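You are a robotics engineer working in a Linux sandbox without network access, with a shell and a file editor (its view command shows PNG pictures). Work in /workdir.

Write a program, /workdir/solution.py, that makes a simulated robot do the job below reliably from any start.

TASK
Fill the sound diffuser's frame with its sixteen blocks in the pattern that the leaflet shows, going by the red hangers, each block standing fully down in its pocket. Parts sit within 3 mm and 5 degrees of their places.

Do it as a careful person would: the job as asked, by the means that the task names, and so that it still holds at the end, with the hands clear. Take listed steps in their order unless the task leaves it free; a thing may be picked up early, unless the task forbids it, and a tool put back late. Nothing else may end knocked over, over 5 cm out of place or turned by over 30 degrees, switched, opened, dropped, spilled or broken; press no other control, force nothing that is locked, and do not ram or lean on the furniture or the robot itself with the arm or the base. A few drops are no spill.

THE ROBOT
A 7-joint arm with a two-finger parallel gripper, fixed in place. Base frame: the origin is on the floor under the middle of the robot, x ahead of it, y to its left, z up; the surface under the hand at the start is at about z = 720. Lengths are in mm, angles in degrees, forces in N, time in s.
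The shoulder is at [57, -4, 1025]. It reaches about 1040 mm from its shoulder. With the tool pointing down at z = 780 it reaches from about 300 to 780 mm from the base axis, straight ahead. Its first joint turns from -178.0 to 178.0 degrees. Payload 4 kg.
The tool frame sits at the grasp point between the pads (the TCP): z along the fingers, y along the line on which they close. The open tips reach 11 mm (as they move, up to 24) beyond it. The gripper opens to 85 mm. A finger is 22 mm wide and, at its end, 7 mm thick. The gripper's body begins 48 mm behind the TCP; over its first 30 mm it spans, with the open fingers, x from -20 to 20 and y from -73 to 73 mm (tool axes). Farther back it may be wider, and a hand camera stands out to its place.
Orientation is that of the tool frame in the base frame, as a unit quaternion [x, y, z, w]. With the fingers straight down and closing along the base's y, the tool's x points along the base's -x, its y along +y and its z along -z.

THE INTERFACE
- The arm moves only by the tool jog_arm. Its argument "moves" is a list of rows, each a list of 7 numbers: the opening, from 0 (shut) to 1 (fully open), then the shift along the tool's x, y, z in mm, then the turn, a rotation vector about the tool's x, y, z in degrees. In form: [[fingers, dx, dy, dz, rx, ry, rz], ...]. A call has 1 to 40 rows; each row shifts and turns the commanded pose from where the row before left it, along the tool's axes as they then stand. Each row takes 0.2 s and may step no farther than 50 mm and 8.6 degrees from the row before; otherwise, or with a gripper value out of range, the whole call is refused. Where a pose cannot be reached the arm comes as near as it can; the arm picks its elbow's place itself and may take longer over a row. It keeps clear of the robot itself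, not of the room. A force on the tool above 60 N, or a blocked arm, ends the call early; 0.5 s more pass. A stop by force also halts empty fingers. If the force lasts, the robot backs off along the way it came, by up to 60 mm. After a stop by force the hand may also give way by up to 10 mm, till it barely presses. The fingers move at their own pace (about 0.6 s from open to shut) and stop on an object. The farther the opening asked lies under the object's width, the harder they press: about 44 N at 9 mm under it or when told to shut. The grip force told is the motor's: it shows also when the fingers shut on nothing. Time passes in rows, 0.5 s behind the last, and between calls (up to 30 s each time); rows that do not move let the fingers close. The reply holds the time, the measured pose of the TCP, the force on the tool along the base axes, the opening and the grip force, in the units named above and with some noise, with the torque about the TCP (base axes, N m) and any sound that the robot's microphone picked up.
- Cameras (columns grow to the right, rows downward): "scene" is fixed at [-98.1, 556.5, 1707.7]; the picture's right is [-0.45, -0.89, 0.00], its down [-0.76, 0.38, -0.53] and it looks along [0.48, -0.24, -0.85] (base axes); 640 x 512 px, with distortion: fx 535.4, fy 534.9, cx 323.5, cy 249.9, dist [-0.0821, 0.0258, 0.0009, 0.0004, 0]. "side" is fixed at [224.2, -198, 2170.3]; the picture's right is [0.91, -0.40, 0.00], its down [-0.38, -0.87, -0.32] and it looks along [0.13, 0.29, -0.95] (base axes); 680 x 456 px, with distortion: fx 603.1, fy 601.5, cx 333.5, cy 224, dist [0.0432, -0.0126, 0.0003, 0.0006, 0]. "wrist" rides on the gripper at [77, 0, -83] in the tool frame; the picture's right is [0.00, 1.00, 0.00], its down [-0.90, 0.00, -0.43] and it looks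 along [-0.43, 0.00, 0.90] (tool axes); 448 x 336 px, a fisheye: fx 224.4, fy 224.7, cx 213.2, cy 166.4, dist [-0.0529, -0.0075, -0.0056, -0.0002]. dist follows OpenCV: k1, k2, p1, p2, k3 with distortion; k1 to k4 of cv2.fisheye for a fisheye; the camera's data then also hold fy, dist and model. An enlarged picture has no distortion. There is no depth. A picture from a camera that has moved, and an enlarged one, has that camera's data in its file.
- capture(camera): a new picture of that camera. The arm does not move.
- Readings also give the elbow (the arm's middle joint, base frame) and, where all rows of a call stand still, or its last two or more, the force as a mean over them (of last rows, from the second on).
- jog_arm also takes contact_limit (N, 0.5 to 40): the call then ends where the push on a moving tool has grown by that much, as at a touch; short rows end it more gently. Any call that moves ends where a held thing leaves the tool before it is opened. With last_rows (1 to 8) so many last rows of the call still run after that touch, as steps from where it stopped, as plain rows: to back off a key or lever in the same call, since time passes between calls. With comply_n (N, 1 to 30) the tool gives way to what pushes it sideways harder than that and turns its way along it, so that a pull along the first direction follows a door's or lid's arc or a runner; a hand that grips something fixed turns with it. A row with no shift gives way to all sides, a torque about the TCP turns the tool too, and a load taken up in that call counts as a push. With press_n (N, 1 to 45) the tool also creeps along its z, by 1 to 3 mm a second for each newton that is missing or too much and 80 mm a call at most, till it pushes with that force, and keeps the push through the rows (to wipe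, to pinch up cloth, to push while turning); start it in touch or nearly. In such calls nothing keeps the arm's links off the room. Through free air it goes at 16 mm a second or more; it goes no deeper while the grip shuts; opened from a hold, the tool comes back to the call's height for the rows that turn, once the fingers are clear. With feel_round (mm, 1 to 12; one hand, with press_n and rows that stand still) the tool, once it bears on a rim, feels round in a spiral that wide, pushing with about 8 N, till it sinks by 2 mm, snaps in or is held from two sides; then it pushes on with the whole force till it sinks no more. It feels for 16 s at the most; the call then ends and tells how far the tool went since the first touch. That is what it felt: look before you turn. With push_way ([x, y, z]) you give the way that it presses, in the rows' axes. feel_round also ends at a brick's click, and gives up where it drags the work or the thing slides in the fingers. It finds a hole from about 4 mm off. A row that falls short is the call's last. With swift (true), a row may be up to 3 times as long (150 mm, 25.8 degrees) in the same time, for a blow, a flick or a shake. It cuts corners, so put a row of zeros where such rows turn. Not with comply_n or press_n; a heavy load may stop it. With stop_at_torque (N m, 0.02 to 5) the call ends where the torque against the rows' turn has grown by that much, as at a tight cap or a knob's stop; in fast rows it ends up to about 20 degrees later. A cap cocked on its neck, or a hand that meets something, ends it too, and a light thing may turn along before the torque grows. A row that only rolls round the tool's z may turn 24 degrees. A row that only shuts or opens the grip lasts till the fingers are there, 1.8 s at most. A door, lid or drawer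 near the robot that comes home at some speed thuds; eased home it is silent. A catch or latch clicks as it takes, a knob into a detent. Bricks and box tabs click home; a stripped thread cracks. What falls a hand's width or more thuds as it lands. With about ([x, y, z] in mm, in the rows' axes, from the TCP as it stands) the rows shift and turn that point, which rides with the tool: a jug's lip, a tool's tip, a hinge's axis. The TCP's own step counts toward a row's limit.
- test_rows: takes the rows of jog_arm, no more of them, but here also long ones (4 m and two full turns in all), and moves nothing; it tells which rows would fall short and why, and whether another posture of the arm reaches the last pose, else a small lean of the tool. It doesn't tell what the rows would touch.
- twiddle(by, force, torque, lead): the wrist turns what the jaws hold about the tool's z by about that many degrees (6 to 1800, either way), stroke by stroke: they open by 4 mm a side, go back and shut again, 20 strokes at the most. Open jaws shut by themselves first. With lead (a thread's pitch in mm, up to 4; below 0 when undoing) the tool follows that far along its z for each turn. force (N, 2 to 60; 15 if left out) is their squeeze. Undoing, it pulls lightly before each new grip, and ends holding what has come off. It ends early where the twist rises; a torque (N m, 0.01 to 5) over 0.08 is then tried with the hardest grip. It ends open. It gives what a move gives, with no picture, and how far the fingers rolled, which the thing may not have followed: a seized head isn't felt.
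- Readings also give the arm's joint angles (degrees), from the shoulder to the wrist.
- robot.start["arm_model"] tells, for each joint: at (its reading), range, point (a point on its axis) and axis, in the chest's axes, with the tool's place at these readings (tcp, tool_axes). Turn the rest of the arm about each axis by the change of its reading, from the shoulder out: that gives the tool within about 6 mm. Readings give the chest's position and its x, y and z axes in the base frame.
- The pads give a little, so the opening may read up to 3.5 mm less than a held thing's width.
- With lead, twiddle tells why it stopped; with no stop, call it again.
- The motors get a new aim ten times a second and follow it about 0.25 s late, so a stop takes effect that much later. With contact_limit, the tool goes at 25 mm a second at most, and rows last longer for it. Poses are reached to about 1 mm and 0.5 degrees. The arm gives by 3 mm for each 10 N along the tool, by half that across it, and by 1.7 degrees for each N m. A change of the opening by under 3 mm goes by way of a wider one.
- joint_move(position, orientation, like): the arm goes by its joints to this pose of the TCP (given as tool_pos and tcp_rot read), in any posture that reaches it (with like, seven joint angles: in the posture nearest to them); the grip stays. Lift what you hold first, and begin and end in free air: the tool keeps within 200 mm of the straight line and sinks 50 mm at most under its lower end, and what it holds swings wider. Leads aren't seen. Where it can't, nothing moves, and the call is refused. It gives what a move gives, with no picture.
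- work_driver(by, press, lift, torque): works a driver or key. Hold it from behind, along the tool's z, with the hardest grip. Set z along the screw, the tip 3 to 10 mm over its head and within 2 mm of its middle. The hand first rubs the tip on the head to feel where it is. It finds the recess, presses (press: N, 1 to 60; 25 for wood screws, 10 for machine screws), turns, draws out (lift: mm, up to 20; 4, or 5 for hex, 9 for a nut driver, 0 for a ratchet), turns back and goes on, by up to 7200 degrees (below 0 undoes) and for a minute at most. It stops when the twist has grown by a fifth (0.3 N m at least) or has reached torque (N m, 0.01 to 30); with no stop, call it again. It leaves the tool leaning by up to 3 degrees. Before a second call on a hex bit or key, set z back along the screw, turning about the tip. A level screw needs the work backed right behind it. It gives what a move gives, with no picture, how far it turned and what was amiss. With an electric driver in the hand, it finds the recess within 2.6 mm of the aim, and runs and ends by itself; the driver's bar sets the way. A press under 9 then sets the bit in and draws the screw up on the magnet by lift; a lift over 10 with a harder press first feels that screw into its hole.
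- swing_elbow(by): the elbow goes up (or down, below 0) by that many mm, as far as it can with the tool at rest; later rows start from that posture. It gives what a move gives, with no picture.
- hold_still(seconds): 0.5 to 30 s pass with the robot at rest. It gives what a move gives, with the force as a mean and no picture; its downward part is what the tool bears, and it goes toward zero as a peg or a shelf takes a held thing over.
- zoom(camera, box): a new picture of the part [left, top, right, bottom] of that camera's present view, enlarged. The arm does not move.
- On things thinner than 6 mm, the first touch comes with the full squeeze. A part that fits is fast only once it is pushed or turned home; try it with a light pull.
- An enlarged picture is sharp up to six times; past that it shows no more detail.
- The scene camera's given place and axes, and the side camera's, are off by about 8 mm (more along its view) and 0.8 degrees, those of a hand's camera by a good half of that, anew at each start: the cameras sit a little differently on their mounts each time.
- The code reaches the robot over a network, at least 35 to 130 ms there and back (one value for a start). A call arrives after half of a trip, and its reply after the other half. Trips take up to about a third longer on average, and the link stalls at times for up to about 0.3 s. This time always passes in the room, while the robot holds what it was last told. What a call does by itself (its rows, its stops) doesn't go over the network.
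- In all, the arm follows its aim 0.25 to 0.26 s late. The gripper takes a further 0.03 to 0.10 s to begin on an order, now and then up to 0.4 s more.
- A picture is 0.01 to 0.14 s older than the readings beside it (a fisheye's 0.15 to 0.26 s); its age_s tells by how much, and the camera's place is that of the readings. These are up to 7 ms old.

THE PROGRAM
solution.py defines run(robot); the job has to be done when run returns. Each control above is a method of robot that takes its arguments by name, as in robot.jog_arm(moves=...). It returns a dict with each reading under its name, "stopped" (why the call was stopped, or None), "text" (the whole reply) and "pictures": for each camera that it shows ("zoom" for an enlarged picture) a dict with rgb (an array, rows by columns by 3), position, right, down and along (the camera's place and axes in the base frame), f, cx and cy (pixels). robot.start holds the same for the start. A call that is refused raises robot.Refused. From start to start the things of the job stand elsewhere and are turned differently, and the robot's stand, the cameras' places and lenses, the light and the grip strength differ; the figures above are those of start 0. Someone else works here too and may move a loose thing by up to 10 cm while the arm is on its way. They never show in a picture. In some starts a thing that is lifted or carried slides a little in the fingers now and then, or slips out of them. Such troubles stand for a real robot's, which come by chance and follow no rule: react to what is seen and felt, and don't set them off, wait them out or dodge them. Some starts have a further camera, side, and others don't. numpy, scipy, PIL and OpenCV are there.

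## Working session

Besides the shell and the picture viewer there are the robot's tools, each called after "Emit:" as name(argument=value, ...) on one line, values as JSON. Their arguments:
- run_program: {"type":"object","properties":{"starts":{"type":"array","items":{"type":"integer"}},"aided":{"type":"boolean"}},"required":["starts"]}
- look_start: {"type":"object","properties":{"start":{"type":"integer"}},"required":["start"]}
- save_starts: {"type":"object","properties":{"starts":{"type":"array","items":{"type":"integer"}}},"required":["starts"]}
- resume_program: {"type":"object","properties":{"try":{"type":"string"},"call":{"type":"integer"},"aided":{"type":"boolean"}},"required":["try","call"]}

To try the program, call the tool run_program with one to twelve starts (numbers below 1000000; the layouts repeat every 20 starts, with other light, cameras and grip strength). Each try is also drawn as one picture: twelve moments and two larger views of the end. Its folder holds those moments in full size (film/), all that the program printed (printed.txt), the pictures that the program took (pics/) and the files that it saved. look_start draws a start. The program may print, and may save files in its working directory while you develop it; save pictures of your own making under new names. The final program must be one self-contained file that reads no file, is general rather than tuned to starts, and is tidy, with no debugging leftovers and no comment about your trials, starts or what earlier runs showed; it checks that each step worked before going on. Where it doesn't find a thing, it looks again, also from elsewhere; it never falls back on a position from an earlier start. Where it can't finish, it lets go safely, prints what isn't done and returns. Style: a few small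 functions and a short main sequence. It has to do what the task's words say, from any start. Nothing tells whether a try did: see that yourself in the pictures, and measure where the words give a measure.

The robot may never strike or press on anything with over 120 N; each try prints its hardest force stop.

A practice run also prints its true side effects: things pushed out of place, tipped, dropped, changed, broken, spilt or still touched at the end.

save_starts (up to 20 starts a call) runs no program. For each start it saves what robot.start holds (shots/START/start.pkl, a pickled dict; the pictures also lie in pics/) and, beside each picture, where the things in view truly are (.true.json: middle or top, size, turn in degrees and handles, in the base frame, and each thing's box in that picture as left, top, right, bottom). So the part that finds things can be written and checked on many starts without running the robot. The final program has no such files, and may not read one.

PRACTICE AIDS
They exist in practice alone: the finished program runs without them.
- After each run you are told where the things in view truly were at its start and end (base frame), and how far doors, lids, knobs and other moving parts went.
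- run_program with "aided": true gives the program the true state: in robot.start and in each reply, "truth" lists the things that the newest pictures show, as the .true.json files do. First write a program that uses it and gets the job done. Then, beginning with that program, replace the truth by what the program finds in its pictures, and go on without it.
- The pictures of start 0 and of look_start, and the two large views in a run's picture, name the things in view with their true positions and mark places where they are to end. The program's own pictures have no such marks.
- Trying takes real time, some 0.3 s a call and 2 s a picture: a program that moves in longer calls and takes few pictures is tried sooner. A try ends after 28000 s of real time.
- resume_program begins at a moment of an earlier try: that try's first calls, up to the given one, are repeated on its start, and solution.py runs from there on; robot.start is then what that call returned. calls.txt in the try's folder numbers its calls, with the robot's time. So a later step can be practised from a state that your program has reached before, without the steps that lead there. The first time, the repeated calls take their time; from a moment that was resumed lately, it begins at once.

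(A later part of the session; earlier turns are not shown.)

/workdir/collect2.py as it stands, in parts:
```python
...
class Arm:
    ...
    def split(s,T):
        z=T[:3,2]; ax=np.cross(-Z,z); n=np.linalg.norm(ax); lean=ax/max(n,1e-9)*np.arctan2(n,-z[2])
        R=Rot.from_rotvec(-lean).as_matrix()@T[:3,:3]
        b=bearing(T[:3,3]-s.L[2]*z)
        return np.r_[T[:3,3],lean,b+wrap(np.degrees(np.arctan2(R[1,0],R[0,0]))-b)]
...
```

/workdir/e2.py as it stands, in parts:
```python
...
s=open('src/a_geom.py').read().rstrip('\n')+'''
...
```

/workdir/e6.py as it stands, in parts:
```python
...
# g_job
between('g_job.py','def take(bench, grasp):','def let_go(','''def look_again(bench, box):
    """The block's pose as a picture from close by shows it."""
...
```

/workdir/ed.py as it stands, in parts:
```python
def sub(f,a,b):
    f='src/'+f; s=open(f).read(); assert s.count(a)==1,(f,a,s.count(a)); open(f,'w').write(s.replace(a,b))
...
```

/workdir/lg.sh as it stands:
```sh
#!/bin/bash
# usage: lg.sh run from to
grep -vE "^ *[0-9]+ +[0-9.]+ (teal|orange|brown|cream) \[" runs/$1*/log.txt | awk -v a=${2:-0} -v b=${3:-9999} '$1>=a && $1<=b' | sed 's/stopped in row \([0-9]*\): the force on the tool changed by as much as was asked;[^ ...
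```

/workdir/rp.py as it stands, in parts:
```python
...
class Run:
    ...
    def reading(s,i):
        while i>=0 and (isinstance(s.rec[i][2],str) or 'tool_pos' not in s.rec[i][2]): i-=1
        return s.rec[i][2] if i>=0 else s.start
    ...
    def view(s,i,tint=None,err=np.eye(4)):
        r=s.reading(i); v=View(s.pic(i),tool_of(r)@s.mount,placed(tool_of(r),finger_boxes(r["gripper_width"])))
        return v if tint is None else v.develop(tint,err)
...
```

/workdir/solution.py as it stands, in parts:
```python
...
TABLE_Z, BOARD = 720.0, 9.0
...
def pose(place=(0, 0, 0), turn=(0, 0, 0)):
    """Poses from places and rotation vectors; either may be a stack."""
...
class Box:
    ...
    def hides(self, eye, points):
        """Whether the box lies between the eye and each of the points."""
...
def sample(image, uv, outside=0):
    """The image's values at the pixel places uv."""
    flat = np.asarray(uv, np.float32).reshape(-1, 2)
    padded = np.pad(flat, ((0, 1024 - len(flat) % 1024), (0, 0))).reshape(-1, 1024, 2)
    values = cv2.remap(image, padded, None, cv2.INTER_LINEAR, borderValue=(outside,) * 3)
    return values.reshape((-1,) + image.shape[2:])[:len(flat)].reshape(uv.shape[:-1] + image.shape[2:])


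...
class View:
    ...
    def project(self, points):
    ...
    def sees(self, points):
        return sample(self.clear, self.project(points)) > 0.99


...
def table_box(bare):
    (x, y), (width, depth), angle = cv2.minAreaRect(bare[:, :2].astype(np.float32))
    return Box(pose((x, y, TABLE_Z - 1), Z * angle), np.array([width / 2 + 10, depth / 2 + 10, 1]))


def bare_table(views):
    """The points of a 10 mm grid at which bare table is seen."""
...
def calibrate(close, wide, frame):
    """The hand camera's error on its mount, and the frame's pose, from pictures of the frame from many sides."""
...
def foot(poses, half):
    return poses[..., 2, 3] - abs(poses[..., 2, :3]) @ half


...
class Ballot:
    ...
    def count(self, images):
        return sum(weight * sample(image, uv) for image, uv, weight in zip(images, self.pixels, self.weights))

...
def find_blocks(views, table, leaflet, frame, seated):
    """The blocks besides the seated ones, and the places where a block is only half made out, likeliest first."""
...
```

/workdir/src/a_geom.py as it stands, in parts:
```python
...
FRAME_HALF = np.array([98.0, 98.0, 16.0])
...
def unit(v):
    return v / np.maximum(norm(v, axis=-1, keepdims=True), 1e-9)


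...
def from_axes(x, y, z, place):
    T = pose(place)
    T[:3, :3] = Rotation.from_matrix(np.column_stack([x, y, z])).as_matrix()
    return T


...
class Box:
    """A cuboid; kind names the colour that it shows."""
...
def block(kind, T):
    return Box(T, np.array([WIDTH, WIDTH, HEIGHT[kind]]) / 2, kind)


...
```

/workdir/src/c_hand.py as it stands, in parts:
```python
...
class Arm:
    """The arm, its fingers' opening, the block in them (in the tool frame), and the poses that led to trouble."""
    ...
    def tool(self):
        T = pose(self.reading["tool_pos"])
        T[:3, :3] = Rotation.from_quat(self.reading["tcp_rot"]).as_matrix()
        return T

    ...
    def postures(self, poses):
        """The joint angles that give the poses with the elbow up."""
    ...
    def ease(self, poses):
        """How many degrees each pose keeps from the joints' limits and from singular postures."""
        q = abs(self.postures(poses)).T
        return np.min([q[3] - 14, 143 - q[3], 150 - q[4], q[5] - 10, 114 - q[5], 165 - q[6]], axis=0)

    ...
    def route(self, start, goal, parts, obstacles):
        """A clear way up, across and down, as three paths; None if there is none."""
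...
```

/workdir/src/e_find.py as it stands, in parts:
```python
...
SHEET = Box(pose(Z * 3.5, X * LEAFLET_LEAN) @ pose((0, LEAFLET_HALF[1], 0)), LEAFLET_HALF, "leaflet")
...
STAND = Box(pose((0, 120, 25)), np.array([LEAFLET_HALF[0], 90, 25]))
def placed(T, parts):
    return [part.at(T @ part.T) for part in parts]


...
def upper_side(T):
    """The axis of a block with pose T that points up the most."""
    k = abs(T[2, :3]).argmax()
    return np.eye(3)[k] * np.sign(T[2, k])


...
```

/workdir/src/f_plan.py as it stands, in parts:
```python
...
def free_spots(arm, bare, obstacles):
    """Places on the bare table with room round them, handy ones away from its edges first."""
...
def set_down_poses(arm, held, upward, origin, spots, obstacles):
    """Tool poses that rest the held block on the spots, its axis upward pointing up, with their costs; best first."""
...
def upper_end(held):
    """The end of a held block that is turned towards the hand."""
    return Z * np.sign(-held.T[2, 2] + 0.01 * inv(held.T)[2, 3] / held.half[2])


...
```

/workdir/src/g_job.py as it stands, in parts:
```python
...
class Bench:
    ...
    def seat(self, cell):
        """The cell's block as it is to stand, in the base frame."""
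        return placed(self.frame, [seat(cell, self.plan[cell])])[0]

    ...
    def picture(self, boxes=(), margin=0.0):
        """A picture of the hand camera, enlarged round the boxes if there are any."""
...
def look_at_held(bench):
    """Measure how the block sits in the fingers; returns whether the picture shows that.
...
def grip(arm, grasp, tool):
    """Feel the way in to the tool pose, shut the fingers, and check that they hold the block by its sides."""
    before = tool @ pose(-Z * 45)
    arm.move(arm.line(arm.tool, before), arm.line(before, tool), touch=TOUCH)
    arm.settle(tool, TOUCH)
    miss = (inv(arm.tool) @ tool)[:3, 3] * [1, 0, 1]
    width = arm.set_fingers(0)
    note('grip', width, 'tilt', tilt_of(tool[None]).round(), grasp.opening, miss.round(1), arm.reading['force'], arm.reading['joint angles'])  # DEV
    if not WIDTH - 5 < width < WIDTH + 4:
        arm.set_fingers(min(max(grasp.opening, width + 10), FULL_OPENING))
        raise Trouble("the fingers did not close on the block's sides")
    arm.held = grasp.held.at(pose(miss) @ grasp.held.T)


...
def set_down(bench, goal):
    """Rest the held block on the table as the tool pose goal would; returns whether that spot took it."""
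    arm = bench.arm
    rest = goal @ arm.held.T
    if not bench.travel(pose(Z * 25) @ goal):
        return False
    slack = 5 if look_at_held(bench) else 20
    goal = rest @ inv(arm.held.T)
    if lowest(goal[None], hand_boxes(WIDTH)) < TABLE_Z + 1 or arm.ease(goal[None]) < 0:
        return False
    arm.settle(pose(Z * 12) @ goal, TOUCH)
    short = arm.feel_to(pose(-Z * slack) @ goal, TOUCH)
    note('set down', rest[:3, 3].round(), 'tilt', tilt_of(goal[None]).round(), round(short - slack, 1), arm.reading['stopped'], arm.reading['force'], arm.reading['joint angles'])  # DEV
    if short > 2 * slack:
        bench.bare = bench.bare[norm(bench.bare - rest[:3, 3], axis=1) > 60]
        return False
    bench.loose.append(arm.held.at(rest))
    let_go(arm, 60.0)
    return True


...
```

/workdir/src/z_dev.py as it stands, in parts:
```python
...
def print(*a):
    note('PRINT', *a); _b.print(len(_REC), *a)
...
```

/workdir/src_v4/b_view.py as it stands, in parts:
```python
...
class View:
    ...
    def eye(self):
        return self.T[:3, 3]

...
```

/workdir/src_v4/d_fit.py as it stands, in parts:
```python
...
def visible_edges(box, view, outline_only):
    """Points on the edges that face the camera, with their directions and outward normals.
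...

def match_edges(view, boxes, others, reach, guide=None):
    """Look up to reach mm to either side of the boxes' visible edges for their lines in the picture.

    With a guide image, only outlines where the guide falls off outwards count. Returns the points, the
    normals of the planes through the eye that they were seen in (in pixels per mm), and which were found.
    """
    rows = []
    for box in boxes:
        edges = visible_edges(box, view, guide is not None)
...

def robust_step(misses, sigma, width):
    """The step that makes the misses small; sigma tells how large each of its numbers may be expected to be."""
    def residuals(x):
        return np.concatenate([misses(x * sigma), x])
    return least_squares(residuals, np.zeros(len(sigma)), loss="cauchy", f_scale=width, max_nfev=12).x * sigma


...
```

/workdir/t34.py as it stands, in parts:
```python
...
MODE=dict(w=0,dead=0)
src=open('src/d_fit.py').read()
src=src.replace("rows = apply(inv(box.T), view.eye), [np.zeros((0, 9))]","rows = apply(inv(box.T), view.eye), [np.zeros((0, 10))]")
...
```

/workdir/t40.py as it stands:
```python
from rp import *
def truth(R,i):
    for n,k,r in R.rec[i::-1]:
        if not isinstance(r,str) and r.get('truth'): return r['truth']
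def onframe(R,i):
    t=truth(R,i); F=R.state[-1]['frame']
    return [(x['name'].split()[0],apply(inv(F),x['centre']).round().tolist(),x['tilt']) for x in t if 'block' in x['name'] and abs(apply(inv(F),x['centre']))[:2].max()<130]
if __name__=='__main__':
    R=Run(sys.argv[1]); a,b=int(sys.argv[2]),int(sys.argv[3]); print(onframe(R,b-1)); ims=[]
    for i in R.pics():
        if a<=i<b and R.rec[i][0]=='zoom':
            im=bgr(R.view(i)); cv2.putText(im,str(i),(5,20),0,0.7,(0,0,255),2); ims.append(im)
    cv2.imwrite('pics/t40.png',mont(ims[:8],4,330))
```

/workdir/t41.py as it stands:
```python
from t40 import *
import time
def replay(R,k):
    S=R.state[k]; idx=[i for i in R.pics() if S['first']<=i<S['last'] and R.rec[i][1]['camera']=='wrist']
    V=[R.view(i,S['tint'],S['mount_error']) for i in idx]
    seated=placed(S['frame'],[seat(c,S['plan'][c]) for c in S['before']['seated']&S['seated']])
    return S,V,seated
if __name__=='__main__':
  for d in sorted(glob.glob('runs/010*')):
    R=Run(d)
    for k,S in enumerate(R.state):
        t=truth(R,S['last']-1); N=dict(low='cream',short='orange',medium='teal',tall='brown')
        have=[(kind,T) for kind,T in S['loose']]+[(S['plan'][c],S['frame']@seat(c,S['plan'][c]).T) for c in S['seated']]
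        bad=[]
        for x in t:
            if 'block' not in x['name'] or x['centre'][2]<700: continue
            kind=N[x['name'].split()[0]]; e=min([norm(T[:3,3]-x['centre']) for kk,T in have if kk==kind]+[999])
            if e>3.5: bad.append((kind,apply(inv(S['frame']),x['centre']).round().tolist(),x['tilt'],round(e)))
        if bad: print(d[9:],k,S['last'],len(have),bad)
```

View /workdir/runs/011_start96/film.png

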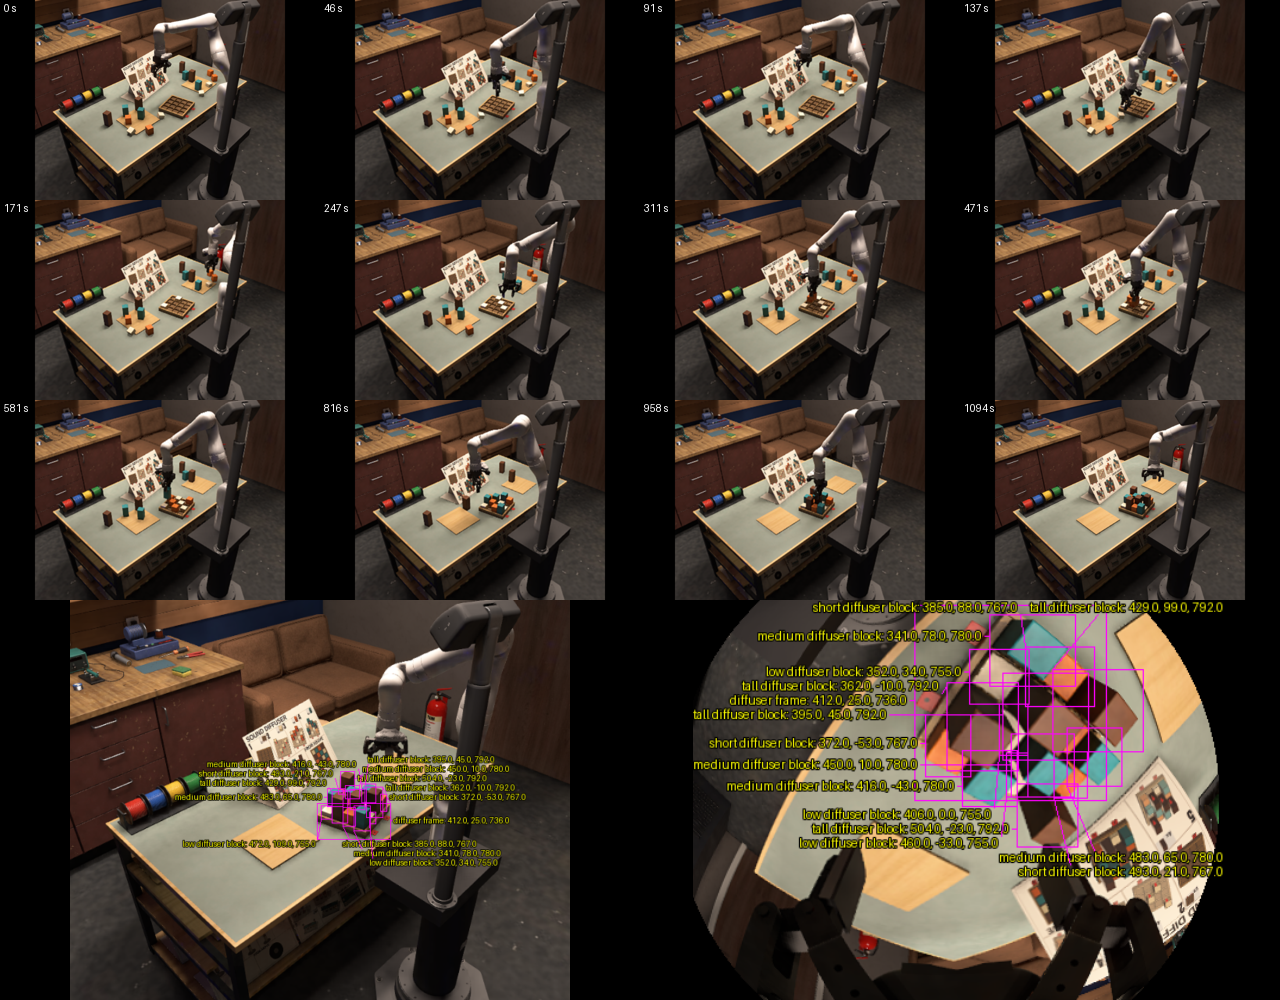

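```bash
cd /workdir; ./lg.sh 011_start90 203 262 200; python - <<'EOF'
from t41 import *
R=Run('011_start86')
for i in range(0,12):
    n,k,r=R.rec[i]
    print(i,n,{a:(len(b) if a=='moves' else b) for a,b in k.items()}, r if isinstance(r,str) else (r.get('tool_pos'),r.get('joint angles'),r.get('stopped'), r['text'][:150] if n=='jog_arm' else ''))
R=Run('011_start98')
for i in range(36,50):
    n,k,r=R.rec[i]
    if not isinstance(r,str) and r.get('truth'): print(i,n,r.get('time'),[(x['centre'],x['yaw']) for x in r['truth'] if 'low' in x['name'] and 100<x['centre'][1]<340])
R=Run('011_start90')
for i in range(198,222):
    n,k,r=R.rec[i]
    print(i,n,{a:(len(b) if a=='moves' else b) for a,b in k.items() if a!='box'}, r if isinstance(r,str) else (r.get('tool_pos'),r.get('force'),r.get('stopped') and r['stopped'][:60], [(x['centre'],x['tilt'],x['foot_top_z']) for x in r.get('truth',[]) if 'short' in x['name'] and norm(np.subtract(x['centre'],R.tool(i)[:3,3]))<60]))
EOF
```

```text
 203  415.6 set down [ 500. -320.  748.] tilt [76.] 7.3 TOUCH [0.0, 1.1, 0.4] [-87.1, 90.9, -50.5, 59.5, -13.5, 77.6, 122.3]
 203  415.6 PRINT Looking again, because the block cannot be set down as planned.
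 205  422.4 held [-5.4  0.   2. ] [-0.1 -3.4  0.1] 0.96
 207  424.1 held [ 0.1 -0.1 -0.1] [ 0.1  0.1 -0.2] 1.0
 209  425.6 held [-0. -0.  0.] [-0.  0. -0.] 1.0
 211  427.2 held [-0. -0. -0.] [-0.  0.  0.] 1.0
 237  472.7 leaflet [772. -94. 720.] [777. -98. 720.] [0.62 0.81 0.8 ]
 246  501.3 frame [447.6 -88.3 736. ] [ 0.   0.  19.5] [443.7 -91.3 736. ] [ 0.   0.  21.2] 0.8028282828282828
 246  501.3 seated? (1, 2) orange [ 0.3 -0.3 -1.2] [-0.  -0.   0.4] 0.8 4
 246  501.3 seated? (2, 1) cream [-0.2 -0.4 -1. ] [-0.4 -0.1 -0.6] 0.79 4
 246  501.3 seated? (0, 3) cream [-0.2  0.2 -1.3] [ 0.3 -0.  -0. ] 0.84 4
 246  501.3 seated? (3, 0) orange [ 0.9 -0.4 -0.8] [-1.1 -1.  -0.3] 0.81 4
 246  501.3 seated? (2, 3) orange [ 0.4 -0.1 -1.1] [ 0.1 -0.7  0.4] 0.78 4
 246  501.3 seated? (1, 0) cream [-0.   0.2 -1.2] [-0.2  0.1  0. ] 0.69 4
 246  501.3 seated? (3, 2) cream [ 0.2 -0.6 -0.8] [-0.  -2.3 -0.1] 0.8 4
 246  501.3 survey 7 [('teal', 551.5, 72.1, 769.0, 0), ('teal', 622.5, -346.0, 760.0, 0), ('teal', 709.7, 166.2, 760.0, 0), ('teal', 660.6, -220.6, 760.0, 0), ('orange', 631.3, -57.8, 740.0, 90), ('br
 250  527.1 take orange [631. -58. 740.] [0.3 0.6 1. ] [ 2.8  1.  -0.2] 0.95
 253  534.0 grip 39.8 tilt [18.] 58.0 [-0.   0.   0.1] [0.1, -0.1, 0.3] [-6.3, 72.0, -2.7, 36.9, 2.9, 89.0, -0.3]
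 256  541.6 held [-2.8 -0.3  1.1] [0.  7.7 0.1] 0.92
 260  547.8 set down [ 480. -300.  748.] tilt [67.] 0.6 TOUCH [0.3, 1.1, 0.6] [-88.6, 82.2, -46.2, 72.2, -13.1, 67.6, 122.9]
0 capture {'camera': 'scene'} (None, None, None, '')
1 jog_arm {'moves': 4} ([458.6, -33.1, 1068.3], [50.0, 33.2, 92.4, 89.8, -33.2, 91.5, -138.0], None, 'time: 1.8\ntool_pos: [458.6, -33.1, 1068.3]\ntcp_rot: [0.0, 1.0, 0.0, 0.0]\nforce: [-0.1, -1.2, -0.5]\nmean force: [0.15, 0.03, -0.01]\nwrist_torque: [-0.0')
2 joint_move {'position': [317.6818668482898, -331.56256270127955, 1059.9999999999998], 'orientation': [0.8845548101291669, -0.4329077248910067, 0.15597087894122547, 0.07633331205540203], 'like': [-52.15494169722223, 1.9531611405687666, 0.0, 105.59048616695257, 6.047582083427725e-15, 52.45635269247867, -3.661660102878059e-15]} ([318.0, -330.9, 1060.1], [-37.8, 1.7, 15.1, 105.8, -0.8, 52.8, 0.7], None, '')
3 jog_arm {'moves': 13} ([176.8, -278.1, 1059.8], [-33.1, -14.1, 26.0, 116.8, 9.5, 61.0, -11.2], None, 'time: 13.4\ntool_pos: [176.8, -278.1, 1059.8]\ntcp_rot: [0.827, -0.547, 0.11, 0.075]\nforce: [0.1, -1.1, -0.4]\nmean force: [-0.43, 0.53, 0.38]\nwrist_torq')
4 capture {'camera': 'wrist'} (None, None, None, '')
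5 joint_move {'position': [271.55760288321085, -212.60491452317146, 1060.0], 'orientation': [0.9154617701569299, -0.38064768556458445, 0.12052282848693832, 0.050113218505439316], 'like': [-45.15494169722222, -11.599651337840042, 0.0, 116.02100096408743, 6.522048534966328e-15, 60.578650373752616, -1.5081985413348627e-14]} it found no way there; nothing moved
6 jog_arm {'moves': 11} ([180.3, -276.0, 1059.7], [-32.7, -14.1, 25.7, 116.8, 9.4, 61.0, -10.8], None, 'time: 15.0\ntool_pos: [180.3, -276.0, 1059.7]\ntcp_rot: [0.832, -0.538, 0.111, 0.074]\nforce: [1.0, -0.2, 0.0]\nwrist_torque: [0.0, 0.0, -0.01]\ngripper_wi')
7 jog_arm {'moves': 4, 'contact_limit': 30.0} ([180.1, -276.1, 1059.7], [-32.7, -14.1, 25.7, 116.8, 9.4, 61.0, -10.8], None, 'time: 16.4\ntool_pos: [180.1, -276.1, 1059.7]\ntcp_rot: [0.832, -0.539, 0.111, 0.074]\nforce: [-0.5, -0.1, 0.1]\nmean force: [0.33, -0.02, -0.16]\nwrist_to')
8 swing_elbow {'by': 150} ([180.1, -276.1, 1059.7], [-32.7, -14.1, 25.7, 116.8, 9.4, 61.0, -10.8], None, '')
9 jog_arm {'moves': 8} ([212.6, -277.9, 1060.3], [-30.3, -11.0, 25.4, 114.6, 6.9, 60.6, -8.2], None, 'time: 19.5\ntool_pos: [212.6, -277.9, 1060.3]\ntcp_rot: [0.852, -0.507, 0.112, 0.065]\nforce: [-0.5, -0.2, 0.0]\nmean force: [0.29, -0.16, 0.18]\nwrist_tor')
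10 capture {'camera': 'wrist'} (None, None, None, '')
11 joint_move {'position': [306.5903292061779, -200.69145784118618, 1060.0000000000002], 'orientation': [0.9341287222330995, -0.3322144539957453, 0.12298037935011029, 0.043736862603172943], 'like': [-39.15494169722222, -8.983826231458801, 0.0, 114.0519627007012, 1.397211535769772e-14, 59.93186353075761, -1.420163742612661e-14]} ([306.8, -199.9, 1059.9], [-38.1, -9.1, 1.0, 114.1, 0.3, 59.9, 0.0], None, '')
36 zoom None [([384.0, 220.0, 735.0], -23.0)]
37 jog_arm 104.8 [([384.0, 220.0, 735.0], -23.0)]
38 jog_arm 108.4 [([384.0, 220.0, 735.0], -23.0)]
39 zoom None [([384.0, 220.0, 735.0], -23.0)]
40 jog_arm 112.6 [([331.0, 184.0, 735.0], -22.0)]
41 jog_arm 113.9 [([331.0, 184.0, 735.0], -22.0)]
42 jog_arm 115.1 [([331.0, 184.0, 735.0], -22.0)]
43 jog_arm 116.4 [([331.0, 184.0, 735.0], -22.0)]
44 jog_arm 118.2 [([331.0, 184.0, 735.0], -22.0)]
45 jog_arm 120.1 [([331.0, 184.0, 735.0], -22.0)]
46 jog_arm 126.4 [([331.0, 184.0, 735.0], -22.0)]
47 jog_arm 132.7 [([331.0, 184.0, 735.0], -22.0)]
48 capture None [([331.0, 184.0, 735.0], -22.0)]
49 joint_move 134.6 [([331.0, 184.0, 735.0], -22.0)]
198 jog_arm {'moves': 21} ([487.8, -335.5, 818.8], [-0.2, 0.6, -1.0], None, [([501.0, -320.0, 793.0], 0, [765.0, 820.0])])
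199 jog_arm {'moves': 4, 'contact_limit': 4.0} ([487.4, -334.7, 798.5], [0.2, -0.7, -0.7], None, [([501.0, -319.0, 772.0], 0, [745.0, 800.0])])
200 zoom {'camera': 'wrist'} (None, None, None, [([501.0, -319.0, 772.0], 0, [745.0, 800.0])])
201 jog_arm {'moves': 3, 'contact_limit': 4.0} ([487.6, -335.7, 784.6], [-0.4, -0.1, -0.3], None, [([500.0, -321.0, 753.0], 3, [724.0, 781.0])])
202 jog_arm {'moves': 4, 'contact_limit': 4.0} ([487.1, -336.5, 780.1], [0.0, 1.1, 0.4], 'stopped in row 2: the force on the tool changed by as much a', [([500.0, -321.0, 748.0], 3, [720.0, 777.0])])
203 jog_arm {'moves': 13, 'contact_limit': 30.0} ([486.9, -335.3, 920.0], [0.0, 0.7, -0.7], None, [([500.0, -320.0, 888.0], 3, [860.0, 917.0])])
204 zoom {'camera': 'wrist'} (None, None, None, [([500.0, -320.0, 888.0], 3, [860.0, 917.0])])
205 jog_arm {'moves': 4, 'contact_limit': 30.0} ([487.1, -335.0, 927.1], [-0.3, 0.6, -0.3], None, [([500.0, -320.0, 895.0], 3, [867.0, 924.0])])
206 zoom {'camera': 'wrist'} (None, None, None, [([500.0, -320.0, 895.0], 3, [867.0, 924.0])])
207 jog_arm {'moves': 4, 'contact_limit': 30.0} ([487.1, -335.0, 927.0], [-0.1, 0.4, 0.0], None, [([500.0, -320.0, 895.0], 3, [867.0, 924.0])])
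208 zoom {'camera': 'wrist'} (None, None, None, [([500.0, -320.0, 895.0], 3, [867.0, 924.0])])
209 jog_arm {'moves': 4, 'contact_limit': 30.0} ([487.0, -335.1, 928.1], [0.5, 0.2, -1.0], None, [([500.0, -320.0, 896.0], 3, [868.0, 925.0])])
210 zoom {'camera': 'wrist'} (None, None, None, [([500.0, -320.0, 896.0], 3, [868.0, 925.0])])
211 jog_arm {'moves': 4, 'contact_limit': 30.0} ([487.0, -335.1, 928.0], [-0.4, -0.7, 0.3], None, [([500.0, -320.0, 896.0], 3, [868.0, 925.0])])
212 jog_arm {'moves': 27} ([657.3, -60.0, 917.0], [0.5, -0.6, -0.4], None, [([631.0, -58.0, 890.0], 79, [865.0, 915.0])])
213 jog_arm {'moves': 22, 'contact_limit': 4.0} ([658.7, -60.0, 771.2], [0.3, 0.5, -0.4], 'stopped in row 16: the force on the tool changed by as much ', [([633.0, -58.0, 745.0], 79, [720.0, 769.0])])
214 jog_arm {'moves': 4} ([658.8, -60.0, 771.2], [0.0, 0.7, 0.2], None, [([631.0, -58.0, 740.0], 90, [720.0, 760.0])])
215 jog_arm {'moves': 7} ([657.8, -59.4, 836.9], [0.2, -0.3, 0.8], None, [])
216 jog_arm {'moves': 7, 'contact_limit': 30.0} ([657.6, -60.2, 885.3], [0.5, 1.1, 0.0], None, [])
217 jog_arm {'moves': 28} ([212.3, -277.6, 1061.1], [-0.1, 0.7, 0.3], None, [])
218 capture {'camera': 'wrist'} (None, None, None, [])
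219 joint_move {'position': [305.4813267339885, -202.14578458360393, 1060.0], 'orientation': [0.9332108352021321, -0.3347841845217202, 0.12285953722998035, 0.04407517404504411], 'like': [-39.47033076525747, -8.997607383974776, 0.0, 114.01884283922767, 1.2445779037839922e-14, 59.97876454474712, -1.797420803117677e-14]} ([306.3, -201.9, 1059.7], [0.1, 0.6, -0.2], None, [])
220 capture {'camera': 'wrist'} (None, None, None, [])
221 joint_move {'position': [363.33146648163904, -95.46738417961546, 1060.0], 'orientation': [0.9799449576388563, -0.15056823417545404, 0.12901220117133025, 0.019822684086522473], 'like': [-17.470330765257483, -8.997607383974776, 0.0, 114.01884283922767, 7.61166378218639e-15, 59.97876454474711, -1.401561772778842e-14]} ([363.7, -95.3, 1059.7], [1.1, -0.5, -0.5], None, [])
```

```bash
cd /workdir; cat > t48.py <<'EOF'
from t41 import *
R=Run('011_start90'); S=R.state[0]
class Fake: start=R.start; Refused=KeyError
arm=Arm(Fake); arm.reading=R.reading(205)
x=[x for x in R.rec[205][2]['truth'] if 'short' in x['name'] and x['centre'][2]>850][0]; print(x)
T=arm.tool
# block upright, sides along the pads
y=T[:3,1]; z=unit(Z-y*(y@Z)); B=from_axes(np.cross(y,z),y,z,x['centre'])
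arm.held=block('orange',inv(T)@B); arm.opening=0
print(arm.held.middle, arm.ease(T[None]), arm.postures(T[None]).round(), arm.reading['joint angles'])
loose=[block(k,P) for k,P in R.state[1]['loose'] if k!='orange']
obst=placed(S['leaflet'],[SHEET,STAND])+placed(S['frame'],[Box(np.eye(4),FRAME_HALF)]+[seat(c,S['plan'][c]) for c in R.state[1]['seated']])+loose
bare=S['bare']; bare=bare[norm(bare-[500,-320,748],axis=1)>60]
spots=free_spots(arm,bare,obst); print([(s.place[:2],round(s.radius)) for s in spots])
for up in (upper_end(arm.held),upper_side(T@arm.held.T)):
    gs=set_down_poses(arm,arm.held,up,T[:3,3],spots,obst); print(up,len(gs))
    for g,c in gs[:10]: print(g[:3,3].round(),round(c,1),arm.route(T,g,arm.body,obst) is not None)
EOF
python t48.py
```

```text
{'name': 'short diffuser block', 'centre': [500.0, -320.0, 895.0], 'size': [40.0, 40.0, 55.0], 'yaw': 140.0, 'tilt': 3, 'foot_top_z': [867.0, 924.0]}
[-26.41898809   0.1832953   26.90396758] [13.92818397] [[-68.  64.   0.  68. -61. 100. 138.]] [-89.8, 76.5, -55.0, 66.7, -18.5, 78.8, 113.3]
[(array([660., -60.]), 114), (array([ 660., -100.]), 102), (array([380., 380.]), 71), (array([380., 400.]), 76), (array([400., 340.]), 58), (array([620., -40.]), 85), (array([540., 340.]), 58), (array([560., 340.]), 60), (array([400., 400.]), 58), (array([ 380., -340.]), 57), (array([ 360., -320.]), 72), (array([ 340., -420.]), 70), (array([ 560., -240.]), 50), (array([340., 300.]), 73), (array([540., 400.]), 54), (array([ 340., -500.]), 70), (array([ 620., -100.]), 63), (array([300., 420.]), 50), (array([340., 220.]), 70), (array([320., 480.]), 60), (array([300., 380.]), 50), (array([300., 480.]), 50), (array([400., 480.]), 60), (array([340., 140.]), 58), (array([ 320., -580.]), 60), (array([480., 480.]), 60), (array([ 320.,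 -240.]), 60)]
[0. 0. 1.] 50
[ 321. -507.  780.] 6.2 True
[ 325. -433.  780.] 6.2 True
[ 365. -353.  780.] 6.3 True
[ 361. -333.  780.] 6.4 False
[545. 353. 780.] 6.4 False
[ 337. -400.  780.] 6.5 False
[525. 353. 780.] 6.5 False
[ 321. -427.  780.] 6.6 True
[ 345. -333.  780.] 6.7 True
[ 545. -253.  780.] 6.8 True
[0. 0. 1.] 50
[ 321. -507.  780.] 6.2 True
[ 325. -433.  780.] 6.2 True
[ 365. -353.  780.] 6.3 True
[ 361. -333.  780.] 6.4 False
[545. 353. 780.] 6.4 False
[ 337. -400.  780.] 6.5 False
[525. 353. 780.] 6.5 False
[ 321. -427.  780.] 6.6 True
[ 345. -333.  780.] 6.7 True
[ 545. -253.  780.] 6.8 True
```

```bash
cd /workdir; cat > e7.py <<'EOF'
from ed import *
sub('g_job.py','''    if short > 2 * slack:
        bench.bare''','''    if short > 2 * slack and not (look_at_held(bench) and foot(arm.tool @ arm.held.T, arm.held.half) < TABLE_Z + 4):
        bench.bare''')
between('d_fit.py','def match_edges(','def robust_step(','''def shown_edges(view, boxes, others, outline_only):
    """The visible edges of the boxes, without the stretches that they or the others hide."""
    rows = []
    for box in boxes:
        edges = visible_edges(box, view, outline_only)
        shown = view.sees(edges[:, :3])
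        for other in itertools.chain(boxes, others):
            if other is not box:
                shown &= ~other.hides(view.eye, edges[:, :3] + 0.2 * unit(view.eye - edges[:, :3]))
        rows.append(edges[shown])
    return np.split(np.vstack(rows), 3, axis=1)


def nearest_peaks(slope, offsets):
    """For each row of slopes, the offset of a strong peak near the middle, and whether there is one."""
    inner, step = slope[:, 1:-1], offsets[1] - offsets[0]
    peaks = (inner >= slope[:, :-2]) & (inner > slope[:, 2:]) & (inner > 0.06)
    best = (peaks * np.sqrt(abs(inner)) * np.exp(-(offsets[1:-1] / offsets[-1]) ** 2)).argmax(1) + 1
    low, mid, high = (slope[np.arange(len(best)), best + k] for k in (-1, 0, 1))
    between = np.clip(0.5 * (low - high) / np.minimum(low - 2 * mid + high, -1e-6), -1, 1)
    return offsets[best] + step * between, peaks.any(1)


def match_edges(view, boxes, others, reach, guide=None):
    """Look up to reach mm to either side of the boxes' visible edges for their lines in the picture.

    With a guide image, only outlines where the guide falls off outwards count. Returns the points, the
    normals of the planes through the eye that they were seen in (in pixels per mm), and which were found.
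    """
    points, along, normal = shown_edges(view, boxes, others, guide is not None)
    if not len(points):
        return points, normal, np.zeros(0, bool)
    scale = norm(view.project(points + normal) - view.project(points), axis=1)
    reach = max(reach, 2.0 / np.median(scale))
    offsets = np.linspace(-reach, reach, 2 * min(int(reach * np.median(scale) * 2), 50) + 1)
    across = points[:, None] + offsets[:, None] * normal[:, None]
    profile = np.mean([sample(view.rgb if guide is None else guide, view.project(across + slide * along[:, None]))
                       for slide in (-1.2, 0, 1.2)], axis=0)
    change = np.gradient(profile, offsets[1] - offsets[0], axis=1)
    slope = 2 * norm(change, axis=2) / (profile.mean((1, 2))[:, None] + 30) if guide is None else -change
    shift, found = nearest_peaks(slope / scale[:, None], offsets)
    planes = unit(np.cross(along, points + shift[:, None] * normal - view.eye))
    return points, planes * scale[:, None], found


''')
EOF
cat > t49.py <<'EOF'
from t41 import *
import rp
R=Run('011_start93'); S,V,seated=replay(R,0)
found,doubts=rp.find_blocks(V,table_box(bare_table([v for v in V if v.model])),S['leaflet'],S['frame'],seated)
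close=[v for v in V if not v.model][:4]; wide=[v for v in V if v.model]
e,f=rp.calibrate(close,wide,S['frame']@pose((5,3,0))); print(e[:3,3].round(3),f[:3,3].round(3))
EOF
python t49.py > a.txt; python e7.py; python t49.py > b.txt; diff a.txt b.txt && echo same; tail -3 b.txt; python build.py final; python lint.py; awk 'length>120{print FILENAME": "FNR": "length}' solution.py; grep -n "note(\|DEV\|open(\|pickle\|truth" solution.py
```

```text
1,3c1,3
< teal [500. 246. 815.] 0.99 [497. 247. 769.] 1.43
< teal [ 536. -186.  738.] 0.97 [ 540. -178.  760.] 1.44
< teal [548. 342. 795.] 0.97 [556. 336. 769.] 1.54
---
> teal [500. 246. 815.] 0.99 [497. 247. 769.] 1.42
> teal [ 536. -186.  738.] 0.97 [ 540. -178.  760.] 1.45
> teal [548. 342. 795.] 0.97 [556. 336. 769.] 1.52
5c5
< orange [512. 390. 778.] 0.95 [520. 396. 756.] 1.45
---
> orange [512. 390. 778.] 0.95 [520. 396. 756.] 1.46
10c10
< brown [ 596. -342.  815.] 0.88 [ 597. -350.  782.] 1.45
---
> brown [ 596. -342.  815.] 0.88 [ 597. -350.  782.] 1.47
14,16c14,16
< cream [488. 138. 751.] 0.96 [492. 144. 735.] 1.36
< cream [ 356. -234.  762.] 0.92 [ 351. -233.  735.] 1.48
< cream [ 452. -294.  762.] 0.9 [ 450. -298.  744.] 1.43
---
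> cream [488. 138. 751.] 0.96 [492. 144. 735.] 1.35
> cream [ 356. -234.  762.] 0.92 [ 351. -233.  735.] 1.49
> cream [ 452. -294.  762.] 0.9 [ 450. -298.  744.] 1.42
19c19
< [ 3.927 -1.704  7.534] [485.594  -5.092 736.   ]
---
> [ 3.932 -1.703  7.532] [485.595  -5.088 736.   ]
cream [368. 402. 751.] 0.87 [364. 399. 735.] 1.41
calibration 0.99
[ 3.932 -1.703  7.532] [485.595  -5.088 736.   ]
1555 lines
unused top ['run']
find_blocks 30 lines
146 functions
```

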